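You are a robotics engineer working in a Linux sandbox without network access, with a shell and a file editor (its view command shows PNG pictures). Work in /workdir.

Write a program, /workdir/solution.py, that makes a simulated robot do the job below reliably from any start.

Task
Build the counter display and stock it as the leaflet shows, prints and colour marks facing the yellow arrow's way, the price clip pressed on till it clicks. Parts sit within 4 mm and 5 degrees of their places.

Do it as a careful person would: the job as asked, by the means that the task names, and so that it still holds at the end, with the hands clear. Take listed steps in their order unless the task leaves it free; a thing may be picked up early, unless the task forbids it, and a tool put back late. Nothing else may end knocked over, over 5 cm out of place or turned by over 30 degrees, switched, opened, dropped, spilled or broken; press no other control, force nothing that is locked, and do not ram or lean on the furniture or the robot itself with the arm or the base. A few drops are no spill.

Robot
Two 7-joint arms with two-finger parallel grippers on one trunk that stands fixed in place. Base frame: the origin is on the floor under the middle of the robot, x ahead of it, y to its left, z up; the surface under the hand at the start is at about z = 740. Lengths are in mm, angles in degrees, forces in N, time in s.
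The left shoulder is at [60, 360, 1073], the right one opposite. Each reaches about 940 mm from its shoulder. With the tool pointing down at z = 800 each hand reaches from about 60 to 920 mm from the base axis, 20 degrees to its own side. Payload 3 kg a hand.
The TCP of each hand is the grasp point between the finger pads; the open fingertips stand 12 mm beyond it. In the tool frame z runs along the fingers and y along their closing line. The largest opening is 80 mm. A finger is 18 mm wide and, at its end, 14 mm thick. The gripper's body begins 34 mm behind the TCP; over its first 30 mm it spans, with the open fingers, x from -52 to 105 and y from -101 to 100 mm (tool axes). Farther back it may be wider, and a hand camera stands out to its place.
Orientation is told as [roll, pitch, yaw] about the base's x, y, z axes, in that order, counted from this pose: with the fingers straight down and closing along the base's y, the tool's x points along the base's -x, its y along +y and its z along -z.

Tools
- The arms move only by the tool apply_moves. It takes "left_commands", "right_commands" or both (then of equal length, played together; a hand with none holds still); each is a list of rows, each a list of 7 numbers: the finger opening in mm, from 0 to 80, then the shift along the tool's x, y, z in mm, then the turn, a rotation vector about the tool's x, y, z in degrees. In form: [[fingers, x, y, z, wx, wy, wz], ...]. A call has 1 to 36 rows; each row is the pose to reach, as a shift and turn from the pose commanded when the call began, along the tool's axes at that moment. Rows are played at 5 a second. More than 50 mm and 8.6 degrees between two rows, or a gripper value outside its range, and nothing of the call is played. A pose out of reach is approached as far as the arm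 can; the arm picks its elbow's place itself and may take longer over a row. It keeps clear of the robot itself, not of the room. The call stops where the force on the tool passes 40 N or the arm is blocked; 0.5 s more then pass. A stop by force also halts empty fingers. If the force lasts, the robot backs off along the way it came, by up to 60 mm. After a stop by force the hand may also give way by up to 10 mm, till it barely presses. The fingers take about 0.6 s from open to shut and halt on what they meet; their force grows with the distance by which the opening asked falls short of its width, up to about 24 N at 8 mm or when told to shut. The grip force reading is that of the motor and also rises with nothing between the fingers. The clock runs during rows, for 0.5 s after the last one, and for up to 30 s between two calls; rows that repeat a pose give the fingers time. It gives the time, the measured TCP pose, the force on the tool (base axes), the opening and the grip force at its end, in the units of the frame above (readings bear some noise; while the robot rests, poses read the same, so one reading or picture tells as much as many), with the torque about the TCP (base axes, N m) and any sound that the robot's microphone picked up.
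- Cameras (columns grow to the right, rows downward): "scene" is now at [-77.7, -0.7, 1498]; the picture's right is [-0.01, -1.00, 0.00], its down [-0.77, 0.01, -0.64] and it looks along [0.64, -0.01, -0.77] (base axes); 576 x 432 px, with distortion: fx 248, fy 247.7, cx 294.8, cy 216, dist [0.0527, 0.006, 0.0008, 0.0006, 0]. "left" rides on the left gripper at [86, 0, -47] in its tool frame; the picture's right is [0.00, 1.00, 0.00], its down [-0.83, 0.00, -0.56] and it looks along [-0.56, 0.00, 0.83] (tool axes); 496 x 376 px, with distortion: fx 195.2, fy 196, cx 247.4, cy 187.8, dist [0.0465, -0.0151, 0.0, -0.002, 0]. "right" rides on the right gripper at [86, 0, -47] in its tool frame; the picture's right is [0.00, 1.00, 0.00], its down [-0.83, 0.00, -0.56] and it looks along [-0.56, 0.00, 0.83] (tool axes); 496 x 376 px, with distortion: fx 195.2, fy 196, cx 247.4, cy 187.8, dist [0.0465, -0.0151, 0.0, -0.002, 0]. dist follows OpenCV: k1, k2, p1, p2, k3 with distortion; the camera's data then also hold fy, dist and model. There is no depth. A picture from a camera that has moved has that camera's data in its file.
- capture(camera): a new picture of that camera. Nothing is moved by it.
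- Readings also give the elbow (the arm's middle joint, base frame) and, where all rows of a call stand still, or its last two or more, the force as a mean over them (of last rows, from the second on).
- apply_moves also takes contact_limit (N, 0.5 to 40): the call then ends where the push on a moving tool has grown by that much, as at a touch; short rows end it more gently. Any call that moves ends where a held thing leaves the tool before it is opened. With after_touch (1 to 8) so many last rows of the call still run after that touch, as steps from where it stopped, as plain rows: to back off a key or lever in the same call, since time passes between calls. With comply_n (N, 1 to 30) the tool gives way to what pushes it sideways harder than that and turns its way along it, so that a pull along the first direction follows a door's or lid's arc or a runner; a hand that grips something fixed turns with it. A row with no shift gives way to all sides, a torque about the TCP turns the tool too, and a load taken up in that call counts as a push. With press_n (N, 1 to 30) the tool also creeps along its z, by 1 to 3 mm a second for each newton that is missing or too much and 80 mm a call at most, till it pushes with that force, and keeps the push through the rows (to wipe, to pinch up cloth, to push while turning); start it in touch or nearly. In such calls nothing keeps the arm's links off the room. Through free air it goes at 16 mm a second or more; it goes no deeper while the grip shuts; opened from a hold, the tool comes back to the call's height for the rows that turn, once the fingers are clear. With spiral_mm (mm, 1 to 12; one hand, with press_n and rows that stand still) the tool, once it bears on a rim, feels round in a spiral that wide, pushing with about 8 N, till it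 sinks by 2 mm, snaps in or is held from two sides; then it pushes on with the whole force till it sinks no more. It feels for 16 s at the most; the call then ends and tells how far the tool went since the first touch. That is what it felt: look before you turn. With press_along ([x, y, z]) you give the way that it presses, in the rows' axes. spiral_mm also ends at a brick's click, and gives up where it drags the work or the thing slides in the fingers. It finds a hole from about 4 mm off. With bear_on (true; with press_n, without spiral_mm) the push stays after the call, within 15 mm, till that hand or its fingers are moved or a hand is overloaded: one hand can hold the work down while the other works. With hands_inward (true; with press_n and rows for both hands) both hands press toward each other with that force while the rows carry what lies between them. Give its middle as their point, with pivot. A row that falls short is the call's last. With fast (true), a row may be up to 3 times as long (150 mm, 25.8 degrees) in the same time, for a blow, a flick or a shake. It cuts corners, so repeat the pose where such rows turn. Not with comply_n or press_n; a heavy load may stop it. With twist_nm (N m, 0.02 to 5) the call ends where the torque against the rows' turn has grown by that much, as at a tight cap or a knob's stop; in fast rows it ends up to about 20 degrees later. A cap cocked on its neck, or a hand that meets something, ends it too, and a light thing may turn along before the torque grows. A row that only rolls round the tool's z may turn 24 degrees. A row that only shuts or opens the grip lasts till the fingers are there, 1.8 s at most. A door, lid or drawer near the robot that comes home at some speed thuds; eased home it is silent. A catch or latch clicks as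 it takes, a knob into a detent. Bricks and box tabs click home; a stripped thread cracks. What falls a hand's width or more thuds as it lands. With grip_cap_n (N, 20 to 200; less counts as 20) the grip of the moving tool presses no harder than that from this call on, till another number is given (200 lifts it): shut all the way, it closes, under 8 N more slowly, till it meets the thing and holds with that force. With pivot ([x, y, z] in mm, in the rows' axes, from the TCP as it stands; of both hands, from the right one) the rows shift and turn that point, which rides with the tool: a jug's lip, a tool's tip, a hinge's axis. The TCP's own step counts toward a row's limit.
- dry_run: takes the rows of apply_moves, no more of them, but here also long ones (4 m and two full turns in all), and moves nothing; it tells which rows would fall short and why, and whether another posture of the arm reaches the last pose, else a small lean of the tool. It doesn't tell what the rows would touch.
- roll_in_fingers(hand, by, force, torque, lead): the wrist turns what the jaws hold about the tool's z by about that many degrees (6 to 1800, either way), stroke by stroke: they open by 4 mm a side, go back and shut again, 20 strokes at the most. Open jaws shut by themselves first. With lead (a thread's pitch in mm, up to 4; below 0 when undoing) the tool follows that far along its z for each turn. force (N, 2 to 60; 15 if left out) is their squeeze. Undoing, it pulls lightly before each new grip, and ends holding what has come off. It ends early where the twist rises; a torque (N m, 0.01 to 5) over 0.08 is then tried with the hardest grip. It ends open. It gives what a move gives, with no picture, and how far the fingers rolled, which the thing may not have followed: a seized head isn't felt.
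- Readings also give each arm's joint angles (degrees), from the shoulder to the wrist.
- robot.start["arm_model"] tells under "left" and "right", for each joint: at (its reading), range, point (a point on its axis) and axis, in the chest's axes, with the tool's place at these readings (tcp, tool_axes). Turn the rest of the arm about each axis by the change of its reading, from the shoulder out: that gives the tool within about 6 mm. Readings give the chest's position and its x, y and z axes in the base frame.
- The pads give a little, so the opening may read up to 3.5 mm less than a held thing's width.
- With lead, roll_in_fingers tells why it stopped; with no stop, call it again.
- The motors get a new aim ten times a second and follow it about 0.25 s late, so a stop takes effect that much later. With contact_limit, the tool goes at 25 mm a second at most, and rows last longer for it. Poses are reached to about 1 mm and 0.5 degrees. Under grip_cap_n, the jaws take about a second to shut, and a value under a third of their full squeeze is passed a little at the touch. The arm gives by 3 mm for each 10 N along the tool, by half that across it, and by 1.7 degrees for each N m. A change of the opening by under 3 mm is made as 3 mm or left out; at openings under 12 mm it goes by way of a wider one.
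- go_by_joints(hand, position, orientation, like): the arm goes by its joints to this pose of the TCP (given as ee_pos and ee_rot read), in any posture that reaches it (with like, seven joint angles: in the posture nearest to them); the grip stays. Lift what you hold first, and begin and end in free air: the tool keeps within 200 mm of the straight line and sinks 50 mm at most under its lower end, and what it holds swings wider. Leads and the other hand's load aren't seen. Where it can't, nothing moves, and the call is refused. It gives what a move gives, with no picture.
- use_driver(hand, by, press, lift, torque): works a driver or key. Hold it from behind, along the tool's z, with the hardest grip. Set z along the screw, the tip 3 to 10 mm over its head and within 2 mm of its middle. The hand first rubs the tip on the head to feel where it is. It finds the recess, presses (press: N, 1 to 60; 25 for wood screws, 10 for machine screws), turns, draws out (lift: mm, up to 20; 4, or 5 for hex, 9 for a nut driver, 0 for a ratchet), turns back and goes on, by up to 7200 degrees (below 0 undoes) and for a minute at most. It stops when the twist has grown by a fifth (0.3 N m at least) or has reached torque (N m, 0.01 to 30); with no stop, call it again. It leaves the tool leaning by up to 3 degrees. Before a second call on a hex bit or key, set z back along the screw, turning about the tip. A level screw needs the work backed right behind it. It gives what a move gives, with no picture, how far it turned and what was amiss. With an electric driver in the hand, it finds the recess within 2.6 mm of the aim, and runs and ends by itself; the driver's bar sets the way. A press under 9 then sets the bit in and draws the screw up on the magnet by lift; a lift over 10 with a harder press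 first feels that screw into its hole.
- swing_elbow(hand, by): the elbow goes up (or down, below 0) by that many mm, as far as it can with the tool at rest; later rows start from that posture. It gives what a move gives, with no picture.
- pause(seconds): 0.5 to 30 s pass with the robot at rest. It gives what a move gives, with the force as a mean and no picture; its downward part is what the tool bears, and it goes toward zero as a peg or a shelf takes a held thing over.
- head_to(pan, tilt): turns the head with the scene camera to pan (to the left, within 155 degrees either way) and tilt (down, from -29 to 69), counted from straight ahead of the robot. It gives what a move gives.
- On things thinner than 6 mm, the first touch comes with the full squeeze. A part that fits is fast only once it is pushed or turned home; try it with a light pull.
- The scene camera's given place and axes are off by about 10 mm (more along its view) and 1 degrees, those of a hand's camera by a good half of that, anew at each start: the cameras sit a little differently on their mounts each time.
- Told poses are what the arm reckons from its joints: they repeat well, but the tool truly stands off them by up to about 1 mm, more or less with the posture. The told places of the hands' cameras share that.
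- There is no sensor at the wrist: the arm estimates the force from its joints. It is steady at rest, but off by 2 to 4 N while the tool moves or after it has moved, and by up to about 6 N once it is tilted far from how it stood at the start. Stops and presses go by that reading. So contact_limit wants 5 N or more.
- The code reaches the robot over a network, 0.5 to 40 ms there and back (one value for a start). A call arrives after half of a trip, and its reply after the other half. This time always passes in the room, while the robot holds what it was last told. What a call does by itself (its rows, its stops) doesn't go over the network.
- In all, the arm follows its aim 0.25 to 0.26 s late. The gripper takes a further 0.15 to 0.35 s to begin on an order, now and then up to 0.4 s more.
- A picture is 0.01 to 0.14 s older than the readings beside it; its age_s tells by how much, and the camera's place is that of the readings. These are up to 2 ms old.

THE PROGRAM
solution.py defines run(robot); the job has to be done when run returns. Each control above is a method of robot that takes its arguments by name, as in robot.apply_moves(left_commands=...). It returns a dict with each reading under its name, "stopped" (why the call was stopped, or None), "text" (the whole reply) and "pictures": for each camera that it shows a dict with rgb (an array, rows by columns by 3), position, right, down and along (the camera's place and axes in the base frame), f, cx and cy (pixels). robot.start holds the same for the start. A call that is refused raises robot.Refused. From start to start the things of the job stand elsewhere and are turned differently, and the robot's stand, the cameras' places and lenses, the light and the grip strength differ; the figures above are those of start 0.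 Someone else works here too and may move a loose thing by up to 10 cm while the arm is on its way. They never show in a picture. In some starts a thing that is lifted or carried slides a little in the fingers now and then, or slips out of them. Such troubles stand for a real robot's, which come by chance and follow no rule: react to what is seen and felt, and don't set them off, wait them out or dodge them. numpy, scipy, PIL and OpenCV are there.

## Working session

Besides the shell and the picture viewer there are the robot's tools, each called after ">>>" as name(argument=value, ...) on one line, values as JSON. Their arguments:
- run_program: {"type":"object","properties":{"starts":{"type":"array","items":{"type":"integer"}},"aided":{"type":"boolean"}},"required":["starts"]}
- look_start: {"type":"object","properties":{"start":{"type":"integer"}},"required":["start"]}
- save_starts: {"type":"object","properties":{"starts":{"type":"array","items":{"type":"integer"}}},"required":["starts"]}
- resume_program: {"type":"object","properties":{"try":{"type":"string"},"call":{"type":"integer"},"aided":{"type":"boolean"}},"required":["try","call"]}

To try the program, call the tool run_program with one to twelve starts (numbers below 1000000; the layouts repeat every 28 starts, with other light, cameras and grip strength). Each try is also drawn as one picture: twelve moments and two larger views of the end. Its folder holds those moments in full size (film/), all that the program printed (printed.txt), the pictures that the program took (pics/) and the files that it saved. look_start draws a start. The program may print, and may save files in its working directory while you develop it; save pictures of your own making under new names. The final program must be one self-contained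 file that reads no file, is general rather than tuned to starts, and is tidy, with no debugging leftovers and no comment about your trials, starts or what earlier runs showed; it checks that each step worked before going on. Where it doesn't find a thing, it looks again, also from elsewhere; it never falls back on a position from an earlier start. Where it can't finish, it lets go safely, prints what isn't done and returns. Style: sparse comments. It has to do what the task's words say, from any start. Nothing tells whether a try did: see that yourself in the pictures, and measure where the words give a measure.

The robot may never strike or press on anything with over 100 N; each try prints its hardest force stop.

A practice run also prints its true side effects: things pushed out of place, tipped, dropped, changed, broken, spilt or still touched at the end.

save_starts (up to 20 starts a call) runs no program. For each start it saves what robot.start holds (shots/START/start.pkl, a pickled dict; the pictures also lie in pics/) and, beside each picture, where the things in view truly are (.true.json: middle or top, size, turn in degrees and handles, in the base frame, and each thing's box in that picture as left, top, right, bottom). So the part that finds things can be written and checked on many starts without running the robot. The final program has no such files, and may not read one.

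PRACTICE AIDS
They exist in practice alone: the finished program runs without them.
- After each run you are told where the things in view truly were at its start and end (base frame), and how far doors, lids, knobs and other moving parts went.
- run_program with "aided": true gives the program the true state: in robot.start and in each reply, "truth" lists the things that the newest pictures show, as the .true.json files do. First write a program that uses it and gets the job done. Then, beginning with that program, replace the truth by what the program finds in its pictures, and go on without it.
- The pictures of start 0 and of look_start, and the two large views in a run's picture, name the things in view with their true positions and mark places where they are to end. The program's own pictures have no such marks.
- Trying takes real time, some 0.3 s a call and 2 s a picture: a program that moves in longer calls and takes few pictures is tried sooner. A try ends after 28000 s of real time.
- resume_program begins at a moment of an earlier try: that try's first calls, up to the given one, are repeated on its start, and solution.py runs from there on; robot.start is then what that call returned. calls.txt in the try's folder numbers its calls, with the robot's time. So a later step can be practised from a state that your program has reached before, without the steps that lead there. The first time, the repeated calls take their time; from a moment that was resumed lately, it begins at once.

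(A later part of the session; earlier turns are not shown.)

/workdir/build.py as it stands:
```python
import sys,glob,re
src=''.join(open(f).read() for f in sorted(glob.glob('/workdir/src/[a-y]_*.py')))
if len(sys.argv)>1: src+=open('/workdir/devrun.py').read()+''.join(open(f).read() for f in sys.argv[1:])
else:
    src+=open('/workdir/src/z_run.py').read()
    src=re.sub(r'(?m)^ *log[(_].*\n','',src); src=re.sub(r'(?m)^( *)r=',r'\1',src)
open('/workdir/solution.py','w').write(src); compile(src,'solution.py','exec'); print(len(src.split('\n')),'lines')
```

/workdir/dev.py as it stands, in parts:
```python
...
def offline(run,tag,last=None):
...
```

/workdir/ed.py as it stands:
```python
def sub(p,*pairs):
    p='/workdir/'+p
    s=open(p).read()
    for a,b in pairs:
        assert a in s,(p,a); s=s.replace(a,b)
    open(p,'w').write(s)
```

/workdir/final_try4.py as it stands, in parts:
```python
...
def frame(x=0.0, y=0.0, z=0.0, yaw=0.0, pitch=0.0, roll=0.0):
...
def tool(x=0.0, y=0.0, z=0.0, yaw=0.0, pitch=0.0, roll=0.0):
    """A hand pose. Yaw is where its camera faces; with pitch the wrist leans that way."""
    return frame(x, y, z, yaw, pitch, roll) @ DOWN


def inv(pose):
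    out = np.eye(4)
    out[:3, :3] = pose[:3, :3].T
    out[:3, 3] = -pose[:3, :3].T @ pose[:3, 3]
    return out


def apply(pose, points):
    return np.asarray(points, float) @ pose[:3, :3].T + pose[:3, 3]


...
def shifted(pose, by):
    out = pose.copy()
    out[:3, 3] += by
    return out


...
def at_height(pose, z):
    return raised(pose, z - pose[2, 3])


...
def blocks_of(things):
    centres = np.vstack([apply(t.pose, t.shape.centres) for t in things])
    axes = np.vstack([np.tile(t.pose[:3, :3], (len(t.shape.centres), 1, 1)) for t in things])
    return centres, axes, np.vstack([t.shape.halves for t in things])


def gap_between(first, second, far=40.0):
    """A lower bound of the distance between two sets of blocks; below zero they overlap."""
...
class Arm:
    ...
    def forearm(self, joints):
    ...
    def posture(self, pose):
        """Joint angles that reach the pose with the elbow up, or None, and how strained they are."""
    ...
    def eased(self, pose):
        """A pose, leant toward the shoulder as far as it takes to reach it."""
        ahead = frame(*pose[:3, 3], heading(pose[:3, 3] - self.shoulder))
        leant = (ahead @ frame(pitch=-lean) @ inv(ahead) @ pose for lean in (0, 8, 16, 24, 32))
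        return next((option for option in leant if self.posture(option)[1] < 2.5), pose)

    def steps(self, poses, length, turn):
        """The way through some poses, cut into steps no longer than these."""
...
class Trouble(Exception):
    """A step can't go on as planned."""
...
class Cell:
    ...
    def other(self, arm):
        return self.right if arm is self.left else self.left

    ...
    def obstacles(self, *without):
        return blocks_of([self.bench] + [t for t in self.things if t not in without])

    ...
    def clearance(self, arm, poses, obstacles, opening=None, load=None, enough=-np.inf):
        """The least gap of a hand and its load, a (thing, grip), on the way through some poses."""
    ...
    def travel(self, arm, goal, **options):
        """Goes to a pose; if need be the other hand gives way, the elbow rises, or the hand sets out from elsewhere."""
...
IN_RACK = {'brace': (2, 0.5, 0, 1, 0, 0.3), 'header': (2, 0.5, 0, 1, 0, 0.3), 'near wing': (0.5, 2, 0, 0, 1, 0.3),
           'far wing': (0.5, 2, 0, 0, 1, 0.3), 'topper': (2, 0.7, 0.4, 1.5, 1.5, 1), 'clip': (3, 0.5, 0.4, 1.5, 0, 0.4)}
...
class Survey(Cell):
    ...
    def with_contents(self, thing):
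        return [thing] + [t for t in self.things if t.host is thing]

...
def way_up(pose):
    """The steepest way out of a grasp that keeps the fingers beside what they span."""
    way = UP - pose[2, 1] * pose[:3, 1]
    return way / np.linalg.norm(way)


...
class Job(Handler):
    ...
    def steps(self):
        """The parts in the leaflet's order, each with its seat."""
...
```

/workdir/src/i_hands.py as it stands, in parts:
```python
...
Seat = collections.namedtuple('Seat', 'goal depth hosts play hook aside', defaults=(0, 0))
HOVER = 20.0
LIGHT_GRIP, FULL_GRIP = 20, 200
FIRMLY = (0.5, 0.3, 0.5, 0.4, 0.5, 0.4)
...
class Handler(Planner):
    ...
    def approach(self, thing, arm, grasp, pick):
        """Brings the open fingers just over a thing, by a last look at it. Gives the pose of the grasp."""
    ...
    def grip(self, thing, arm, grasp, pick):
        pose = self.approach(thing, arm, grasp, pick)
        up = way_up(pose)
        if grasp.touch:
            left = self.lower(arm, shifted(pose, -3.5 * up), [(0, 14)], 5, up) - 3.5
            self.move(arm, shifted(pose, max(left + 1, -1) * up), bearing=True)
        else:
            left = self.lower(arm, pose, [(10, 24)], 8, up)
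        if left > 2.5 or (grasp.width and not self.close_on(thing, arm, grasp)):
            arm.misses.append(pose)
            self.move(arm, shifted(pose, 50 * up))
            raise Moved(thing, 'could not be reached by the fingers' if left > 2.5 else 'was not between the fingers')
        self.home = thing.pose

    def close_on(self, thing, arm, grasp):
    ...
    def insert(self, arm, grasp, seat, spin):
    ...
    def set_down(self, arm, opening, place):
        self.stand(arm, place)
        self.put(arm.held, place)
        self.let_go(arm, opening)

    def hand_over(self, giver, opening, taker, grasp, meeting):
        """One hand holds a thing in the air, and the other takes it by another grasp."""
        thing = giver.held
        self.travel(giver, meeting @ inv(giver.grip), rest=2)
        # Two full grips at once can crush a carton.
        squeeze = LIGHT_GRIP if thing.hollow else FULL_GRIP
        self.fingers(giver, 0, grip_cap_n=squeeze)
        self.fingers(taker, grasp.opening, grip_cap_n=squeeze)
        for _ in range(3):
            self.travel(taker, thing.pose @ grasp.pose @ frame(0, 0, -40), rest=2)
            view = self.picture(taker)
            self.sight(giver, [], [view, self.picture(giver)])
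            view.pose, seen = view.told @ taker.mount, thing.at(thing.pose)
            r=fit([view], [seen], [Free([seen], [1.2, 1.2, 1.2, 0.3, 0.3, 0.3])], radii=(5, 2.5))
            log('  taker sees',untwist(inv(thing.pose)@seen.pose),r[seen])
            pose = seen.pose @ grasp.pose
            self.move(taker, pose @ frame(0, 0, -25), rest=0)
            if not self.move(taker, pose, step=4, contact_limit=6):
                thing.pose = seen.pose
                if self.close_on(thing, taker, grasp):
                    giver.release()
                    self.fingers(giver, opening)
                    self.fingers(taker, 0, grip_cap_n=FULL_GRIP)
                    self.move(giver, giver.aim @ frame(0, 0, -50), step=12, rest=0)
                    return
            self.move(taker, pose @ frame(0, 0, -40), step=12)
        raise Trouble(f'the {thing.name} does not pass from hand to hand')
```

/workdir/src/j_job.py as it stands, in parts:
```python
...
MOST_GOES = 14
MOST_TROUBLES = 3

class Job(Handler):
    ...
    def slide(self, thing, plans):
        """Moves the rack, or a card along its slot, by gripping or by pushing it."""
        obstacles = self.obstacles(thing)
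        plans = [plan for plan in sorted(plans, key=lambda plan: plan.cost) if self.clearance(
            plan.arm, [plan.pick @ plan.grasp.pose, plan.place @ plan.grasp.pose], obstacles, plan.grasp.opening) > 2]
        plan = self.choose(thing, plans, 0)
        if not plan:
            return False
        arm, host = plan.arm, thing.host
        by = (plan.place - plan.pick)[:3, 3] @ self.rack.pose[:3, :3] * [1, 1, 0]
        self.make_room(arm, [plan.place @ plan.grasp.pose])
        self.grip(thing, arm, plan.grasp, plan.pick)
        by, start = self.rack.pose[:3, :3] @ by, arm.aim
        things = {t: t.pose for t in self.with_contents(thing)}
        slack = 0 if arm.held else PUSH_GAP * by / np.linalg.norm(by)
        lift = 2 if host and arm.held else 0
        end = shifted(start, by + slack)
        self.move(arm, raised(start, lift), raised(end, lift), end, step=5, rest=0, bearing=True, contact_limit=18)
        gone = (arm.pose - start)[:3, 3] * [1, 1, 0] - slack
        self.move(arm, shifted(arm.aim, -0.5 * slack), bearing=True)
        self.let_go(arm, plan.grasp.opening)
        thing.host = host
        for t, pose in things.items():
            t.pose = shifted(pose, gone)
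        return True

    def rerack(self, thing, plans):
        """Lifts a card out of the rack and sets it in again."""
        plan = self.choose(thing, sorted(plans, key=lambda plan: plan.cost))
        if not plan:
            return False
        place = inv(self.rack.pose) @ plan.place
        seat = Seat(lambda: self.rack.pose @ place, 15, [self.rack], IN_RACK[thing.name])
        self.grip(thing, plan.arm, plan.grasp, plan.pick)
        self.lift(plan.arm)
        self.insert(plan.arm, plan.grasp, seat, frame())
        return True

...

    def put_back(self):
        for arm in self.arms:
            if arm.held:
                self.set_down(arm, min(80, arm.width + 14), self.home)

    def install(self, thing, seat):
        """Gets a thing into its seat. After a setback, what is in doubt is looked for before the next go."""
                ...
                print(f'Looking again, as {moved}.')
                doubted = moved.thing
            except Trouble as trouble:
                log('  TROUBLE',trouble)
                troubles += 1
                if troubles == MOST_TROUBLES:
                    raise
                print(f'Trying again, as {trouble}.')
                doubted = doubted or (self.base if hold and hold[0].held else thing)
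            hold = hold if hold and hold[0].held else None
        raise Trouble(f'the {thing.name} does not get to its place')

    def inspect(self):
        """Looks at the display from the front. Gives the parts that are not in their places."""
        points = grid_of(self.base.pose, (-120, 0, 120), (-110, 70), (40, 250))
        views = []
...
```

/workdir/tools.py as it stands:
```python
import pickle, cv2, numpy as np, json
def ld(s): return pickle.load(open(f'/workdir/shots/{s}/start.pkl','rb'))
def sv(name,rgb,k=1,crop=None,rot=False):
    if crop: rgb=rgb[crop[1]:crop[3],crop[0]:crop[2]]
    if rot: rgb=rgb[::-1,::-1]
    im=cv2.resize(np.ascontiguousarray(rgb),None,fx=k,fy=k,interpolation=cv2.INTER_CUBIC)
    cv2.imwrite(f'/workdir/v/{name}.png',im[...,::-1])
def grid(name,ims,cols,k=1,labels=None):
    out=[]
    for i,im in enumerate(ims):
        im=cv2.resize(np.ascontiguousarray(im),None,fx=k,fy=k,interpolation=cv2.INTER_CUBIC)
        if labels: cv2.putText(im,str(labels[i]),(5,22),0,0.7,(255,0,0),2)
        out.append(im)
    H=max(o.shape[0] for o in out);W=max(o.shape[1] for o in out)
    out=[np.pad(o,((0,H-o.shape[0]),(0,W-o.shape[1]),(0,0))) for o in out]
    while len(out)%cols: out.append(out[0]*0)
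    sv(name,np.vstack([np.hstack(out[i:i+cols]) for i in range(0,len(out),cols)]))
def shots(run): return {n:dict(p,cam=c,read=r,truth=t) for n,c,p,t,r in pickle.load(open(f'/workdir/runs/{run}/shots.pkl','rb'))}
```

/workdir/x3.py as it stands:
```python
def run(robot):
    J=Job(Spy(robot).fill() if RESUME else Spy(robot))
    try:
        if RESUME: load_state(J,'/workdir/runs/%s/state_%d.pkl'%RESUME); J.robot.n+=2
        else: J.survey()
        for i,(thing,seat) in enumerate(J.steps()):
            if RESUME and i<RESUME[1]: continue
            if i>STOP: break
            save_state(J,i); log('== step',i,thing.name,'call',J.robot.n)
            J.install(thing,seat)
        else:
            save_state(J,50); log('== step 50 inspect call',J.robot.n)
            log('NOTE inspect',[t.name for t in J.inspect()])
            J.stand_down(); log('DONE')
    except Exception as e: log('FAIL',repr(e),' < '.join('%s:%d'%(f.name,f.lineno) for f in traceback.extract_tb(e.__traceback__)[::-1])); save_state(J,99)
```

```bash
cd /workdir && cat > t63.py <<'E'
from dev import *
J=offline('048_start150',13)
M=frame(1,3)
for t in J.with_contents(J.base): t.pose=M@t.pose
t,seat=list(J.steps())[13]; goal=seat.goal(); ob=J.obstacles(t)
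def why(arm,pose,opening):
    spare=np.hypot(*(apply(pose,[0,0,-150])-J.other(arm).shoulder)[:2])-205
    gap=J.clearance(arm,[pose],ob,opening); j,s=arm.posture(pose); s2=arm.posture(shifted(pose,55*way_up(pose)))[1]
    room=gap_between(blocks_of([arm.forearm(j)]),ob) if j is not None else np.nan
    return '%s sp%4.0f st%4.1f/%4.1f rm%4.0f'%(arm.name[0],spare,s,s2,room),gap
for yaw in (90,-90,0,180):
  for lean in (-60,-50,-40,-35,-30,-18,0,18,30,35,40,50,60):
    for deep,back in ((11,0),(11,9),(4.5,0),(2,0)):
        pose=goal@tool(0,0,72-deep,yaw,lean)@frame(0,0,-back)
        (a,g),(b,_)=why(J.left,pose,36),why(J.right,pose,36)
        if g>-1: print(yaw,lean,deep,back,'gap %.1f'%g,a,'|',b)
E
python t63.py 2>&1 | cut -c1-200
```

```text
90 -60 11 0 gap 13.4 l sp 384 st inf/ inf rm nan | r sp  15 st 2.0/ 2.1 rm  40
90 -60 11 9 gap 22.4 l sp 382 st inf/ inf rm nan | r sp   9 st 2.0/ 2.2 rm  40
90 -60 4.5 0 gap 15.8 l sp 384 st inf/ inf rm nan | r sp  15 st 2.0/ 2.2 rm  40
90 -60 2 0 gap 15.8 l sp 384 st inf/ inf rm nan | r sp  15 st 2.0/ 2.2 rm  40
90 -50 11 0 gap 11.5 l sp 389 st inf/ inf rm nan | r sp  26 st 1.9/ 1.9 rm  40
90 -50 11 9 gap 20.5 l sp 387 st inf/ inf rm nan | r sp  21 st 2.0/ 2.0 rm  40
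90 -50 4.5 0 gap 15.7 l sp 389 st inf/ inf rm nan | r sp  26 st 2.0/ 2.0 rm  40
90 -50 2 0 gap 15.7 l sp 389 st inf/ inf rm nan | r sp  26 st 2.0/ 2.0 rm  40
90 -40 11 0 gap 11.7 l sp 395 st inf/ inf rm nan | r sp  40 st 1.6/ 1.9 rm  40
90 -40 11 9 gap 17.9 l sp 393 st inf/ inf rm nan | r sp  35 st 1.7/ 1.9 rm  40
90 -40 4.5 0 gap 13.9 l sp 395 st inf/ inf rm nan | r sp  40 st 1.7/ 1.9 rm  40
90 -40 2 0 gap 15.8 l sp 395 st inf/ inf rm nan | r sp  40 st 1.7/ 1.8 rm  40
90 -35 11 0 gap 12.1 l sp 398 st inf/ inf rm nan | r sp  48 st 1.4/ 1.1 rm  40
90 -35 11 9 gap 17.2 l sp 396 st inf/ inf rm nan | r sp  44 st 1.5/ 1.1 rm  40
90 -35 4.5 0 gap 12.7 l sp 398 st inf/ inf rm nan | r sp  48 st 1.4/ 1.1 rm  40
90 -35 2 0 gap 14.8 l sp 398 st inf/ inf rm nan | r sp  48 st 1.4/ 1.1 rm  40
90 -30 11 0 gap 12.6 l sp 402 st inf/ inf rm nan | r sp  57 st 0.8/ 0.6 rm  40
90 -30 11 9 gap 17.0 l sp 400 st inf/ inf rm nan | r sp  53 st 0.8/ 0.6 rm  40
90 -30 4.5 0 gap 12.5 l sp 402 st inf/ inf rm nan | r sp  57 st 0.8/ 0.6 rm  40
90 -30 2 0 gap 13.5 l sp 402 st inf/ inf rm nan | r sp  57 st 0.8/ 0.6 rm  40
90 -18 11 0 gap 5.6 l sp 413 st 3.6/ inf rm  40 | r sp  80 st 0.2/ 0.1 rm  40
90 -18 11 9 gap 14.6 l sp 412 st 3.4/ inf rm  40 | r sp  78 st 0.2/ 0.1 rm  40
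90 -18 4.5 0 gap 11.8 l sp 413 st 3.3/ inf rm  40 | r sp  80 st 0.2/ 0.1 rm  40
90 -18 2 0 gap 14.0 l sp 413 st 3.3/ inf rm  40 | r sp  80 st 0.2/ 0.1 rm  40
90 0 11 9 gap 0.5 l sp 433 st 2.4/ 2.2 rm  40 | r sp 120 st 0.0/ 0.0 rm  40
90 0 2 0 gap 0.5 l sp 433 st 2.4/ 2.2 rm  40 | r sp 120 st 0.0/ 0.0 rm  40
-90 30 11 0 gap 10.0 l sp 402 st 2.8/ inf rm  40 | r sp  57 st 0.2/ 0.2 rm  40
-90 30 11 9 gap 16.6 l sp 400 st 2.9/ inf rm  40 | r sp  53 st 0.2/ 0.2 rm  40
-90 30 4.5 0 gap 12.5 l sp 402 st 2.8/ inf rm  40 | r sp  57 st 0.2/ 0.2 rm  40
-90 30 2 0 gap 13.5 l sp 402 st 2.8/ inf rm  40 | r sp  57 st 0.2/ 0.2 rm  40
-90 35 11 0 gap 12.1 l sp 398 st 3.1/ 3.5 rm  40 | r sp  48 st 0.3/ 0.2 rm  40
-90 35 11 9 gap 17.2 l sp 396 st 3.3/ 3.8 rm  40 | r sp  44 st 0.3/ 0.2 rm  40
-90 35 4.5 0 gap 12.7 l sp 398 st 3.1/ 3.7 rm  40 | r sp  48 st 0.3/ 0.2 rm  40
-90 35 2 0 gap 14.8 l sp 398 st 3.1/ 3.8 rm  40 | r sp  48 st 0.3/ 0.2 rm  40
-90 40 11 0 gap 11.7 l sp 395 st 3.5/ 3.8 rm  40 | r sp  40 st 0.3/ 0.3 rm  40
-90 40 11 9 gap 17.9 l sp 393 st 3.7/ 4.1 rm  40 | r sp  35 st 0.3/ 0.3 rm  40
-90 40 4.5 0 gap 13.9 l sp 395 st 3.6/ 3.8 rm  40 | r sp  40 st 0.3/ 0.3 rm  40
-90 40 2 0 gap 15.8 l sp 395 st 3.6/ 3.9 rm  40 | r sp  40 st 0.3/ 0.3 rm  40
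-90 50 11 0 gap 11.5 l sp 389 st 4.5/ 4.7 rm  40 | r sp  26 st 0.5/ 0.4 rm  40
-90 50 11 9 gap 20.5 l sp 387 st inf/ 4.8 rm nan | r sp  21 st 0.5/ 0.4 rm  40
-90 50 4.5 0 gap 15.7 l sp 389 st inf/ 4.7 rm nan | r sp  26 st 0.5/ 0.4 rm  40
-90 50 2 0 gap 15.7 l sp 389 st inf/ 4.7 rm nan | r sp  26 st 0.5/ 0.4 rm  40
-90 60 11 0 gap 13.4 l sp 384 st inf/ 5.5 rm nan | r sp  15 st 0.6/ 0.5 rm  40
-90 60 11 9 gap 22.4 l sp 382 st inf/ 5.6 rm nan | r sp   9 st 0.6/ 0.5 rm  40
-90 60 4.5 0 gap 15.8 l sp 384 st inf/ 5.5 rm nan | r sp  15 st 0.6/ 0.5 rm  40
-90 60 2 0 gap 15.8 l sp 384 st inf/ 5.5 rm nan | r sp  15 st 0.6/ 0.5 rm  40
```

```bash
cd /workdir && grep -n "self.home\|home = " src/*.py && python - <<'E'
from ed import sub
sub('src/i_hands.py',
("""HOVER = 20.0
""","""Home = collections.namedtuple('Home', 'pose host grasp')
HOVER = 20.0
"""),
("""        pose = self.approach(thing, arm, grasp, pick)
        up = way_up(pose)
""","""        pose = self.approach(thing, arm, grasp, pick)
        up, host = way_up(pose), thing.host
"""),
("        self.home = thing.pose\n","        self.home = Home(thing.pose, host, grasp)\n"),
("""    def hand_over(self""","""    def set_in_rack(self, arm, grasp, place):
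        place = inv(self.rack.pose) @ place
        self.insert(arm, grasp, Seat(lambda: self.rack.pose @ place, 15, [self.rack], IN_RACK[arm.held.name]), frame())

    def put_back(self):
        for arm in self.arms:
            if arm.held and arm.held.card and self.home.host is self.rack:
                self.set_in_rack(arm, self.home.grasp, self.home.pose)
            elif arm.held:
                self.set_down(arm, min(80, arm.width + 14), self.home.pose)

    def hand_over(self"""))
sub('src/j_job.py',
("MOST_TROUBLES = 3","MOST_TROUBLES = 5"),
("""        place = inv(self.rack.pose) @ plan.place
        seat = Seat(lambda: self.rack.pose @ place, 15, [self.rack], IN_RACK[thing.name])
""",""),
("self.insert(plan.arm, plan.grasp, seat, frame())","self.set_in_rack(plan.arm, plan.grasp, plan.place)"),
("""    def put_back(self):
        for arm in self.arms:
            if arm.held:
                self.set_down(arm, min(80, arm.width + 14), self.home)

""",""),
("""                doubted = doubted or (self.base if hold and hold[0].held else thing)
""","""                doubted = doubted or (self.base if hold and hold[0].held else thing)
                # A grasp that keeps failing is given up for another.
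                if hold and troubles % 2 == 0 and not seat.hook:
                    arm, grasp, spin = hold
                    arm.misses += [seat.goal() @ spin @ grasp.pose] * 2
                    hold = None
"""),
("        arm, host = plan.arm, thing.host\n","        arm, host = plan.arm, thing.host\n"))
E
cat > xt.py <<'E'
_ins=Job.insert
def _ins2(J,arm,grasp,seat,spin):
    n=arm.held.name
    if J.base in seat.hosts and FAIL.get(n,0):
        FAIL[n]-=1; J.travel(arm,arm.eased(at_height(arm.aim,1090))); raise Trouble('it is a test')
    return _ins(J,arm,grasp,seat,spin)
Job.insert=_ins2
E
echo "RESUME=None; STOP=99; SEED=3; DROP=(); FAIL={n:2 for n in ('clip','near wing','far wing','brace','serum tier','cream tier','green cream','pink serum','pink lip balm','yellow lip balm','header','topper')}" > cfg.py; python build.py cfg.py devstate.py x3.py xt.py; sed -n '/def install/,/def inspect/p' src/j_job.py | grep -v " log("
```

```text
src/i_hands.py:16:    home = None
src/i_hands.py:80:        self.home = thing.pose
src/j_job.py:216:                self.set_down(arm, min(80, arm.width + 14), self.home)
2852 lines
    def install(self, thing, seat):
        """Gets a thing into its seat. After a setback, what is in doubt is looked for before the next go."""
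        hold = doubted = None
        troubles, self.base.reviewed = 0, False
        for _ in range(MOST_GOES):
            try:
                if hold:
                    self.swing_out(hold[0])
                else:
                    self.put_back()
                if doubted:
                    before = self.base.pose
                    self.look_for(doubted)
                    self.base.reviewed |= doubted is self.base and apart(before, self.base.pose)[0] < 5
                    doubted = None
                hold = hold or self.fetch(thing, seat)
                if hold:
                    arm, grasp, spin = hold
                    self.insert(arm, grasp, seat, spin)
                    if (self.in_place(thing, seat, [self.picture(arm)]) or thing is self.clip
                            or self.in_place(thing, seat, self.review(thing))):
                        return
                    raise Moved(thing, 'is not in its place')
            except Moved as moved:
                print(f'Looking again, as {moved}.')
                doubted = moved.thing
            except Trouble as trouble:
                troubles += 1
                if troubles == MOST_TROUBLES:
                    raise
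                print(f'Trying again, as {trouble}.')
                doubted = doubted or (self.base if hold and hold[0].held else thing)
                # A grasp that keeps failing is given up for another.
                if hold and troubles % 2 == 0 and not seat.hook:
                    arm, grasp, spin = hold
                    arm.misses += [seat.goal() @ spin @ grasp.pose] * 2
                    hold = None
            hold = hold if hold and hold[0].held else None
        raise Trouble(f'the {thing.name} does not get to its place')

    def inspect(self):
```

```bash
cd /workdir && ls && cat cfg.py && cat xt.py && diff -r src src_bak7
```

```text
an.py
ba.py
base0.py
build.py
cal0.pkl
cfg.py
cross_all.txt
dev.py
devrun.py
devstate.py
ed.py
fallen.py
final_try1.py
final_try2.py
final_try3.py
final_try4.py
fp.py
kin.py
kk.sh
last.py
layouts.txt
lg.sh
lint.py
meas.py
o0.txt
o1.txt
o2.txt
pics
replay.py
runs
shots
solution.py
src
src_bak1
src_bak2
src_bak3
src_bak4
src_bak5
src_bak6
src_bak7
start0
surveys.txt
t1.pkl
t1.py
t10.py
t11.py
t12.py
t13.py
t14.py
t15.py
t16.py
t17.py
t18.py
t19.py
t2.py
t20.py
t21.py
t22.py
t23.py
t24.py
t25.py
t26.py
t27.py
t28.py
t29.py
t3.py
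t30.py
t31.py
t32.py
t33.py
t34.py
t35.py
t36.py
t37.py
t38.py
t39.py
t4.py
t40.py
t41.py
t42.py
t43.py
t44.py
t45.py
t46.py
t47.py
t48.py
t49.py
t5.py
t50.py
t51.py
t52.py
t53.py
t54.py
t55.py
t56.py
t57.py
t6.py
t60.py
t61.py
t62.py
t63.py
t7.py
t8.py
t9.py
tools.py
v
why.py
x1.py
x10.py
x2.py
x3.py
x4.py
x5.py
x6.py
xb.py
xd.py
xr.py
xs.py
xt.py
RESUME=None; STOP=99; SEED=3; DROP=(); FAIL={n:2 for n in ('clip','near wing','far wing','brace','serum tier','cream tier','green cream','pink serum','pink lip balm','yellow lip balm','header','topper')}
_ins=Job.insert
def _ins2(J,arm,grasp,seat,spin):
    n=arm.held.name
    if J.base in seat.hosts and FAIL.get(n,0):
        FAIL[n]-=1; J.travel(arm,arm.eased(at_height(arm.aim,1090))); raise Trouble('it is a test')
    return _ins(J,arm,grasp,seat,spin)
Job.insert=_ins2
diff -r src/i_hands.py src_bak7/i_hands.py
6d5
< Home = collections.namedtuple('Home', 'pose host grasp')
71c70
<         up, host = way_up(pose), thing.host
---
>         up = way_up(pose)
81c80
<         self.home = Home(thing.pose, host, grasp)
---
>         self.home = thing.pose
304,314d302
< 
<     def set_in_rack(self, arm, grasp, place):
<         place = inv(self.rack.pose) @ place
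<         self.insert(arm, grasp, Seat(lambda: self.rack.pose @ place, 15, [self.rack], IN_RACK[arm.held.name]), frame())
< 
<     def put_back(self):
<         for arm in self.arms:
<             if arm.held and arm.held.card and self.home.host is self.rack:
<                 self.set_in_rack(arm, self.home.grasp, self.home.pose)
<             elif arm.held:
<                 self.set_down(arm, min(80, arm.width + 14), self.home.pose)
diff -r src/j_job.py src_bak7/j_job.py
6c6
< MOST_TROUBLES = 5
---
> MOST_TROUBLES = 3
73a74,75
>         place = inv(self.rack.pose) @ plan.place
>         seat = Seat(lambda: self.rack.pose @ place, 15, [self.rack], IN_RACK[thing.name])
76c78
<         self.set_in_rack(plan.arm, plan.grasp, plan.place)
---
>         self.insert(plan.arm, plan.grasp, seat, frame())
210a213,217
>     def put_back(self):
>         for arm in self.arms:
>             if arm.held:
>                 self.set_down(arm, min(80, arm.width + 14), self.home)
> 
245,249d251
<                 # A grasp that keeps failing is given up for another.
<                 if hold and troubles % 2 == 0 and not seat.hook:
<                     arm, grasp, spin = hold
<                     arm.misses += [seat.goal() @ spin @ grasp.pose] * 2
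<                     hold = None
```

```bash
cd /workdir && cat src/j_job.py && cat src/z_run.py
```

```text
# ---------------------------------------------------------------- the job

MOST_GOES = 14
MOST_TROUBLES = 5


class Job(Handler):
    rack_eased = False

    def spanning(self, y, entry, rest):
        """The pose of a part that joins the wings: it meets them at one height and comes to rest at another."""
        left, right = sorted((apply(wing.pose, [0, y, entry]) for wing in self.wings),
                             key=lambda point: point @ self.base.pose[:3, 0])
        return frame(*(left + right)[:2] / 2, TABLE + FLOOR + rest, heading(right - left))

    def steps(self):
        """The parts in the leaflet's order, each with its seat."""
        base, wings, card = self.base, self.wings, (1, 0.7, 1, 1.5, 0.4, 0.3)
        yield self.clip, Seat(lambda: base.pose @ frame(0, -108.6, 39), 21, [base], (2, 0.4, 1, 1, 1, 0.3), 15.5)
        for wing, side in zip(wings, (-1, 1)):
            yield wing, Seat(lambda s=side: base.pose @ frame(s * SIDE, 11.9, FLOOR), 32, [base],
                             (0.6, 0.8, 0.7, 0.3, 1.5, 0.3))
        yield self.brace, Seat(lambda: self.spanning(82.5, 89, 40), 49, [base, *wings], card, aside=5)
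        for kind, (y, z) in STEPS.items():
            yield self.part[f'{kind} tier'], Seat(lambda y=y, z=z: self.spanning(y, z + 26, z), 26, [base, *wings],
                                                  (1.5, 1, 0.7, 0.3, 0.3, 0.4), aside=-8 * (kind == 'cream'))
        for kind, (colour, x) in itertools.product(('cream', 'serum', 'lip balm'), POCKETS.items()):
            tier = self.part[f'{kind} tier']
            yield self.part[f'{colour} {kind}'], Seat(lambda t=tier, x=x: t.pose @ frame(x, 0, 6), 20, [base, *self.tiers],
                                                      (0.8, 0.8, 1.5, 2, 2, 2))
        yield self.header, Seat(lambda: self.spanning(63.5, 200, 147), 53, [base, *wings, *self.tiers], card)
        yield self.part['topper'], Seat(lambda: self.header.pose @ frame(75, 0, 99), 26, [base, self.header],
                                        (1.5, 0.7, 1.5, 2, 2, 1.5), 21.5)

    def ways(self, thing, goal):
        """Ways to take a thing to its goal, each with one plan for every hand that holds it."""
        ways = [(plan,) for plan in self.plans(thing, goal) if plan.cost < 15]
        upright = thing.pose[2, 2] > 0.99 and not thing.askew
        return ways if ways or upright else self.relays(thing, goal)

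    def slide(self, thing, plans):
        """Moves the rack, or a card along its slot, by gripping or by pushing it."""
        obstacles = self.obstacles(thing)
        plans = [plan for plan in sorted(plans, key=lambda plan: plan.cost) if self.clearance(
            plan.arm, [plan.pick @ plan.grasp.pose, plan.place @ plan.grasp.pose], obstacles, plan.grasp.opening) > 2]
        plan = self.choose(thing, plans, 0)
        if not plan:
            return False
        arm, host = plan.arm, thing.host
        by = (plan.place - plan.pick)[:3, 3] @ self.rack.pose[:3, :3] * [1, 1, 0]
        self.make_room(arm, [plan.place @ plan.grasp.pose])
        self.grip(thing, arm, plan.grasp, plan.pick)
        by, start = self.rack.pose[:3, :3] @ by, arm.aim
        things = {t: t.pose for t in self.with_contents(thing)}
        slack = 0 if arm.held else PUSH_GAP * by / np.linalg.norm(by)
        lift = 2 if host and arm.held else 0
        end = shifted(start, by + slack)
        self.move(arm, raised(start, lift), raised(end, lift), end, step=5, rest=0, bearing=True, contact_limit=18)
        gone = (arm.pose - start)[:3, 3] * [1, 1, 0] - slack
        self.move(arm, shifted(arm.aim, -0.5 * slack), bearing=True)
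        self.let_go(arm, plan.grasp.opening)
        thing.host = host
        for t, pose in things.items():
            t.pose = shifted(pose, gone)
        return True

    def rerack(self, thing, plans):
        """Lifts a card out of the rack and sets it in again."""
        plan = self.choose(thing, sorted(plans, key=lambda plan: plan.cost))
        if not plan:
            return False
        self.grip(thing, plan.arm, plan.grasp, plan.pick)
        self.lift(plan.arm)
        self.set_in_rack(plan.arm, plan.grasp, plan.place)
        return True

    def cost_of(self, thing, goal):
        return min((way[0].cost for way in self.ways(thing, goal)), default=np.inf)

    def slide_header(self, thing, goal):
        """The header stands in the hand's way in the rack; it can slide along its slot."""
        header, start = self.header, self.header.pose
        if header not in self.things or header.host is not self.rack or thing is header:
            return False
        now, before, plans = apply(inv(self.rack.pose), start[:3, 3])[0], self.cost_of(thing, goal), []
        # Once it has left one of the rack's combs, it would catch on that one and drag the rack.
        slides = abs(now) < 76
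        for x in (-100, 100, -88, -80, 80, -74):
            header.pose = end = self.rack.pose @ frame(x)
            clear = header.corners[:, 0].min() > self.left.shoulder[0] + 100
            after = self.cost_of(thing, goal) if clear and abs(x - now) > 15 else np.inf
            header.pose = start
            if after < before - 1:
                grasps = grasps_of('header') + pushing_grasps(np.sign(x - now)) * int(slides)
                plans += [plan._replace(cost=plan.cost + after) for plan in self.plans(header, end, grasps)]
        return self.slide(header, plans) if slides else self.rerack(header, plans)

    def ease_rack(self, thing, goal):
        """The display stands in the hand's way at the rack; the rack can give a little."""
        rack, start, plans = self.rack, thing.pose, []
        if thing.host is not rack or self.rack_eased:
            return False
        before = self.cost_of(thing, goal)
        for far, way in itertools.product((25, 38), (90, 60, 120, 30, 150)):
            by = far * (rack.pose @ frame(yaw=way))[:3, 0]
            thing.pose = shifted(start, by)
            after = self.cost_of(thing, goal)
            thing.pose = start
            if after < before - 1:
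                plans += [plan._replace(cost=plan.cost + after + far / 10)
                          for plan in self.plans(rack, shifted(rack.pose, by))]
        self.rack_eased = self.slide(rack, plans)
        return self.rack_eased

    def draw_out(self, thing, goal):
        """Draws a thing that lies flat with the fingertips to where there is room to grip it."""
        flat = abs(thing.pose[2, :2]).max() > 0.95 and not thing.round and not thing.host
        plan = flat and self.choose(thing, self.drags(thing, goal), 0)
        if not plan:
            return False
        arm = plan.arm
        self.make_room(arm, [plan.place @ plan.grasp.pose])
        pose = self.approach(thing, arm, plan.grasp, plan.pick)
        if abs(self.lower(arm, raised(pose, -7), [(0, 12)], 5) - 7) < 3:
            pressed = raised(arm.pose, -1.3)
            self.move(arm, pressed, bearing=True)
            self.move(arm, shifted(pressed, (plan.place - plan.pick)[:3, 3]), step=4, bearing=True, contact_limit=25)
            thing.pose = shifted(thing.pose, (arm.pose - pressed)[:3, 3] * [1, 1, 0])
        self.move(arm, raised(arm.aim, 50), step=12)
        thing.sure = False
        return True

    def move_aside(self, thing, goal):
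        """Sets a thing down where it can be gripped as its goal needs."""
        if not thing.goods and thing not in self.tiers:
            return False
        stops = (spot @ frame(yaw=yaw) for spot in self.free_spots(thing) for yaw in range(0, 360, 45))
        if thing in self.tiers:
            on_tray = (self.tray.pose @ frame(0, y, 0, yaw) for y in (66, 90, 120) for yaw in (0, 180))
            others = self.obstacles(thing)
            stops = itertools.chain((stop for stop in on_tray
                                     if gap_between(blocks_of([thing.at(raised(stop, 4))]), others) > 3), stops)
        return self.carry(thing, self.by_way_of(thing, goal, stops))

    def carry(self, thing, plans):
        plan = self.choose(thing, plans)
        if not plan:
            return False
        self.grip(thing, plan.arm, plan.grasp, plan.pick)
        self.lift(plan.arm)
        self.set_down(plan.arm, plan.grasp.opening, plan.place)
        return True

    def lay_out(self, thing, _):
        """Takes a fallen thing out into the open."""
        if thing.host or thing.pose[2, 2] > 0.99 or not self.carry(thing, self.lay_outs(thing)):
            return False
        thing.sure, thing.askew = False, not thing.resting(thing.pose)
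        return True

    def look_again(self, thing, _):
        if thing.host or thing.examined:
            return False
        self.examine(thing)
        return True

    def clear_around(self, thing, _):
        """Sets aside the nearest of the loose things that stand around a thing."""
        gaps = {t: gap_between(blocks_of([t]), blocks_of([thing]), 200) for t in self.things
                if t is not thing and not t.host and (t.goods or t in self.tiers)}
        for other in sorted((t for t in gaps if gaps[t] < 100), key=gaps.get):
            spots = (spot for spot in self.free_spots(other)
                     if np.linalg.norm(spot[:3, 3] - thing.middle) > 90 + thing.shape.radius + other.shape.radius)
            plans = [plan for spot in itertools.islice(spots, 8)
                     for plan in self.plans(other, spot @ frame(yaw=heading(other.pose[:, 0])))]
            if self.carry(other, sorted(plans, key=lambda plan: plan.cost)):
                return True
        return False

    def fetch(self, thing, seat):
        """Gets a thing into the hand that can put it in. Gives that hand's grasp and the thing's spin, or None."""
        if thing not in self.things:
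            self.look_for(thing)
        elif not thing.host and not thing.sure:
            self.examine(thing)
        goal = seat.goal()
        ways = self.ways(thing, goal)
        first = self.choose(thing, [way[0] for way in ways], seat.depth + HOVER)
        if not first:
            remedies = (self.move_aside, self.draw_out, self.slide_header, self.ease_rack, self.look_again, self.lay_out,
                        self.clear_around)
            if not any(remedy(thing, goal) for remedy in remedies):
                raise Trouble(f'there is no way to take the {thing.name}')
            return None
        last = next(way[-1] for way in ways if way[0] is first)
        self.grip(thing, first.arm, first.grasp, first.pick)
        self.lift(first.arm)
        if last is not first:
            self.hand_over(first.arm, first.grasp.opening, last.arm, last.grasp, first.place)
        return last.arm, last.grasp, inv(goal) @ last.place

    def in_place(self, thing, seat, views):
        """Whether these views show a thing in its seat."""
        things = [thing, *(host for host in seat.hosts if host in self.things)]
        support, count = fit(views, things, self.freedoms(things), self.things, (6, 3))[thing]
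        log('  placed',thing.name,'%.2f/%d'%(support,count))
        return (support > 0.2 or count < 15) and self.sits(thing, seat, 1.2)

    def install(self, thing, seat):
        """Gets a thing into its seat. After a setback, what is in doubt is looked for before the next go."""
        hold = doubted = None
        troubles, self.base.reviewed = 0, False
        for _ in range(MOST_GOES):
            try:
                if hold:
                    self.swing_out(hold[0])
                else:
                    self.put_back()
                if doubted:
                    before = self.base.pose
                    self.look_for(doubted)
                    self.base.reviewed |= doubted is self.base and apart(before, self.base.pose)[0] < 5
                    doubted = None
                hold = hold or self.fetch(thing, seat)
                if hold:
                    arm, grasp, spin = hold
                    self.insert(arm, grasp, seat, spin)
                    if (self.in_place(thing, seat, [self.picture(arm)]) or thing is self.clip
                            or self.in_place(thing, seat, self.review(thing))):
                        return
                    raise Moved(thing, 'is not in its place')
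            except Moved as moved:
                log('  MOVED',moved)
                print(f'Looking again, as {moved}.')
                doubted = moved.thing
            except Trouble as trouble:
                log('  TROUBLE',trouble)
                troubles += 1
                if troubles == MOST_TROUBLES:
                    raise
                print(f'Trying again, as {trouble}.')
                doubted = doubted or (self.base if hold and hold[0].held else thing)
                # A grasp that keeps failing is given up for another.
                if hold and troubles % 2 == 0 and not seat.hook:
                    arm, grasp, spin = hold
                    arm.misses += [seat.goal() @ spin @ grasp.pose] * 2
                    hold = None
            hold = hold if hold and hold[0].held else None
        raise Trouble(f'the {thing.name} does not get to its place')

    def inspect(self):
        """Looks at the display from the front. Gives the parts that are not in their places."""
        points = grid_of(self.base.pose, (-120, 0, 120), (-110, 70), (40, 250))
        views = []
        for arm in self.arms:
            self.park(self.other(arm))
            views.append(self.look(arm, points, 290, azimuth=heading(self.base.pose[:, 1]) - 35 * arm.side, dip=42))
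        parts = self.with_contents(self.base)
        supports = fit(views, parts, self.freedoms(parts), self.things, (5, 3))
        log('  inspect',' '.join('%s %.2f/%d'%(t.name[:8],*r) for t,r in supports.items()))
        return [thing for thing, seat in self.steps()
                if (supports[thing][0] < 0.15 and supports[thing][1] > 30) or not self.sits(thing, seat, 1.2)]

    def stand_down(self):
        """Puts down whatever is held and takes both hands away."""
        try:
            self.put_back()
        except (Trouble, Moved) as trouble:
            print(f'Not put back, as {trouble}.')
        for arm in self.arms:
            if arm.held:
                self.lower(arm, at_height(arm.aim, TABLE + 10), [], 6)
                self.let_go(arm, min(80, arm.width + 14))
        for arm in self.arms:
            try:
                self.park(arm)
            except Trouble as trouble:
                print(f'Not clear, as {trouble}.')


def run(robot):
    job = Job(robot)
    left = [thing for thing, _ in job.steps()]
    try:
        job.survey()
        for thing, seat in job.steps():
            job.install(thing, seat)
            left.remove(thing)
        left = job.inspect()
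    except (Trouble, Moved, robot.Refused) as trouble:
        print(f'Stopped: {trouble}.')
    job.stand_down()
    print(f'Not in place: {", ".join(thing.name for thing in left)}.' if left else 'The display is built and stocked.')
```

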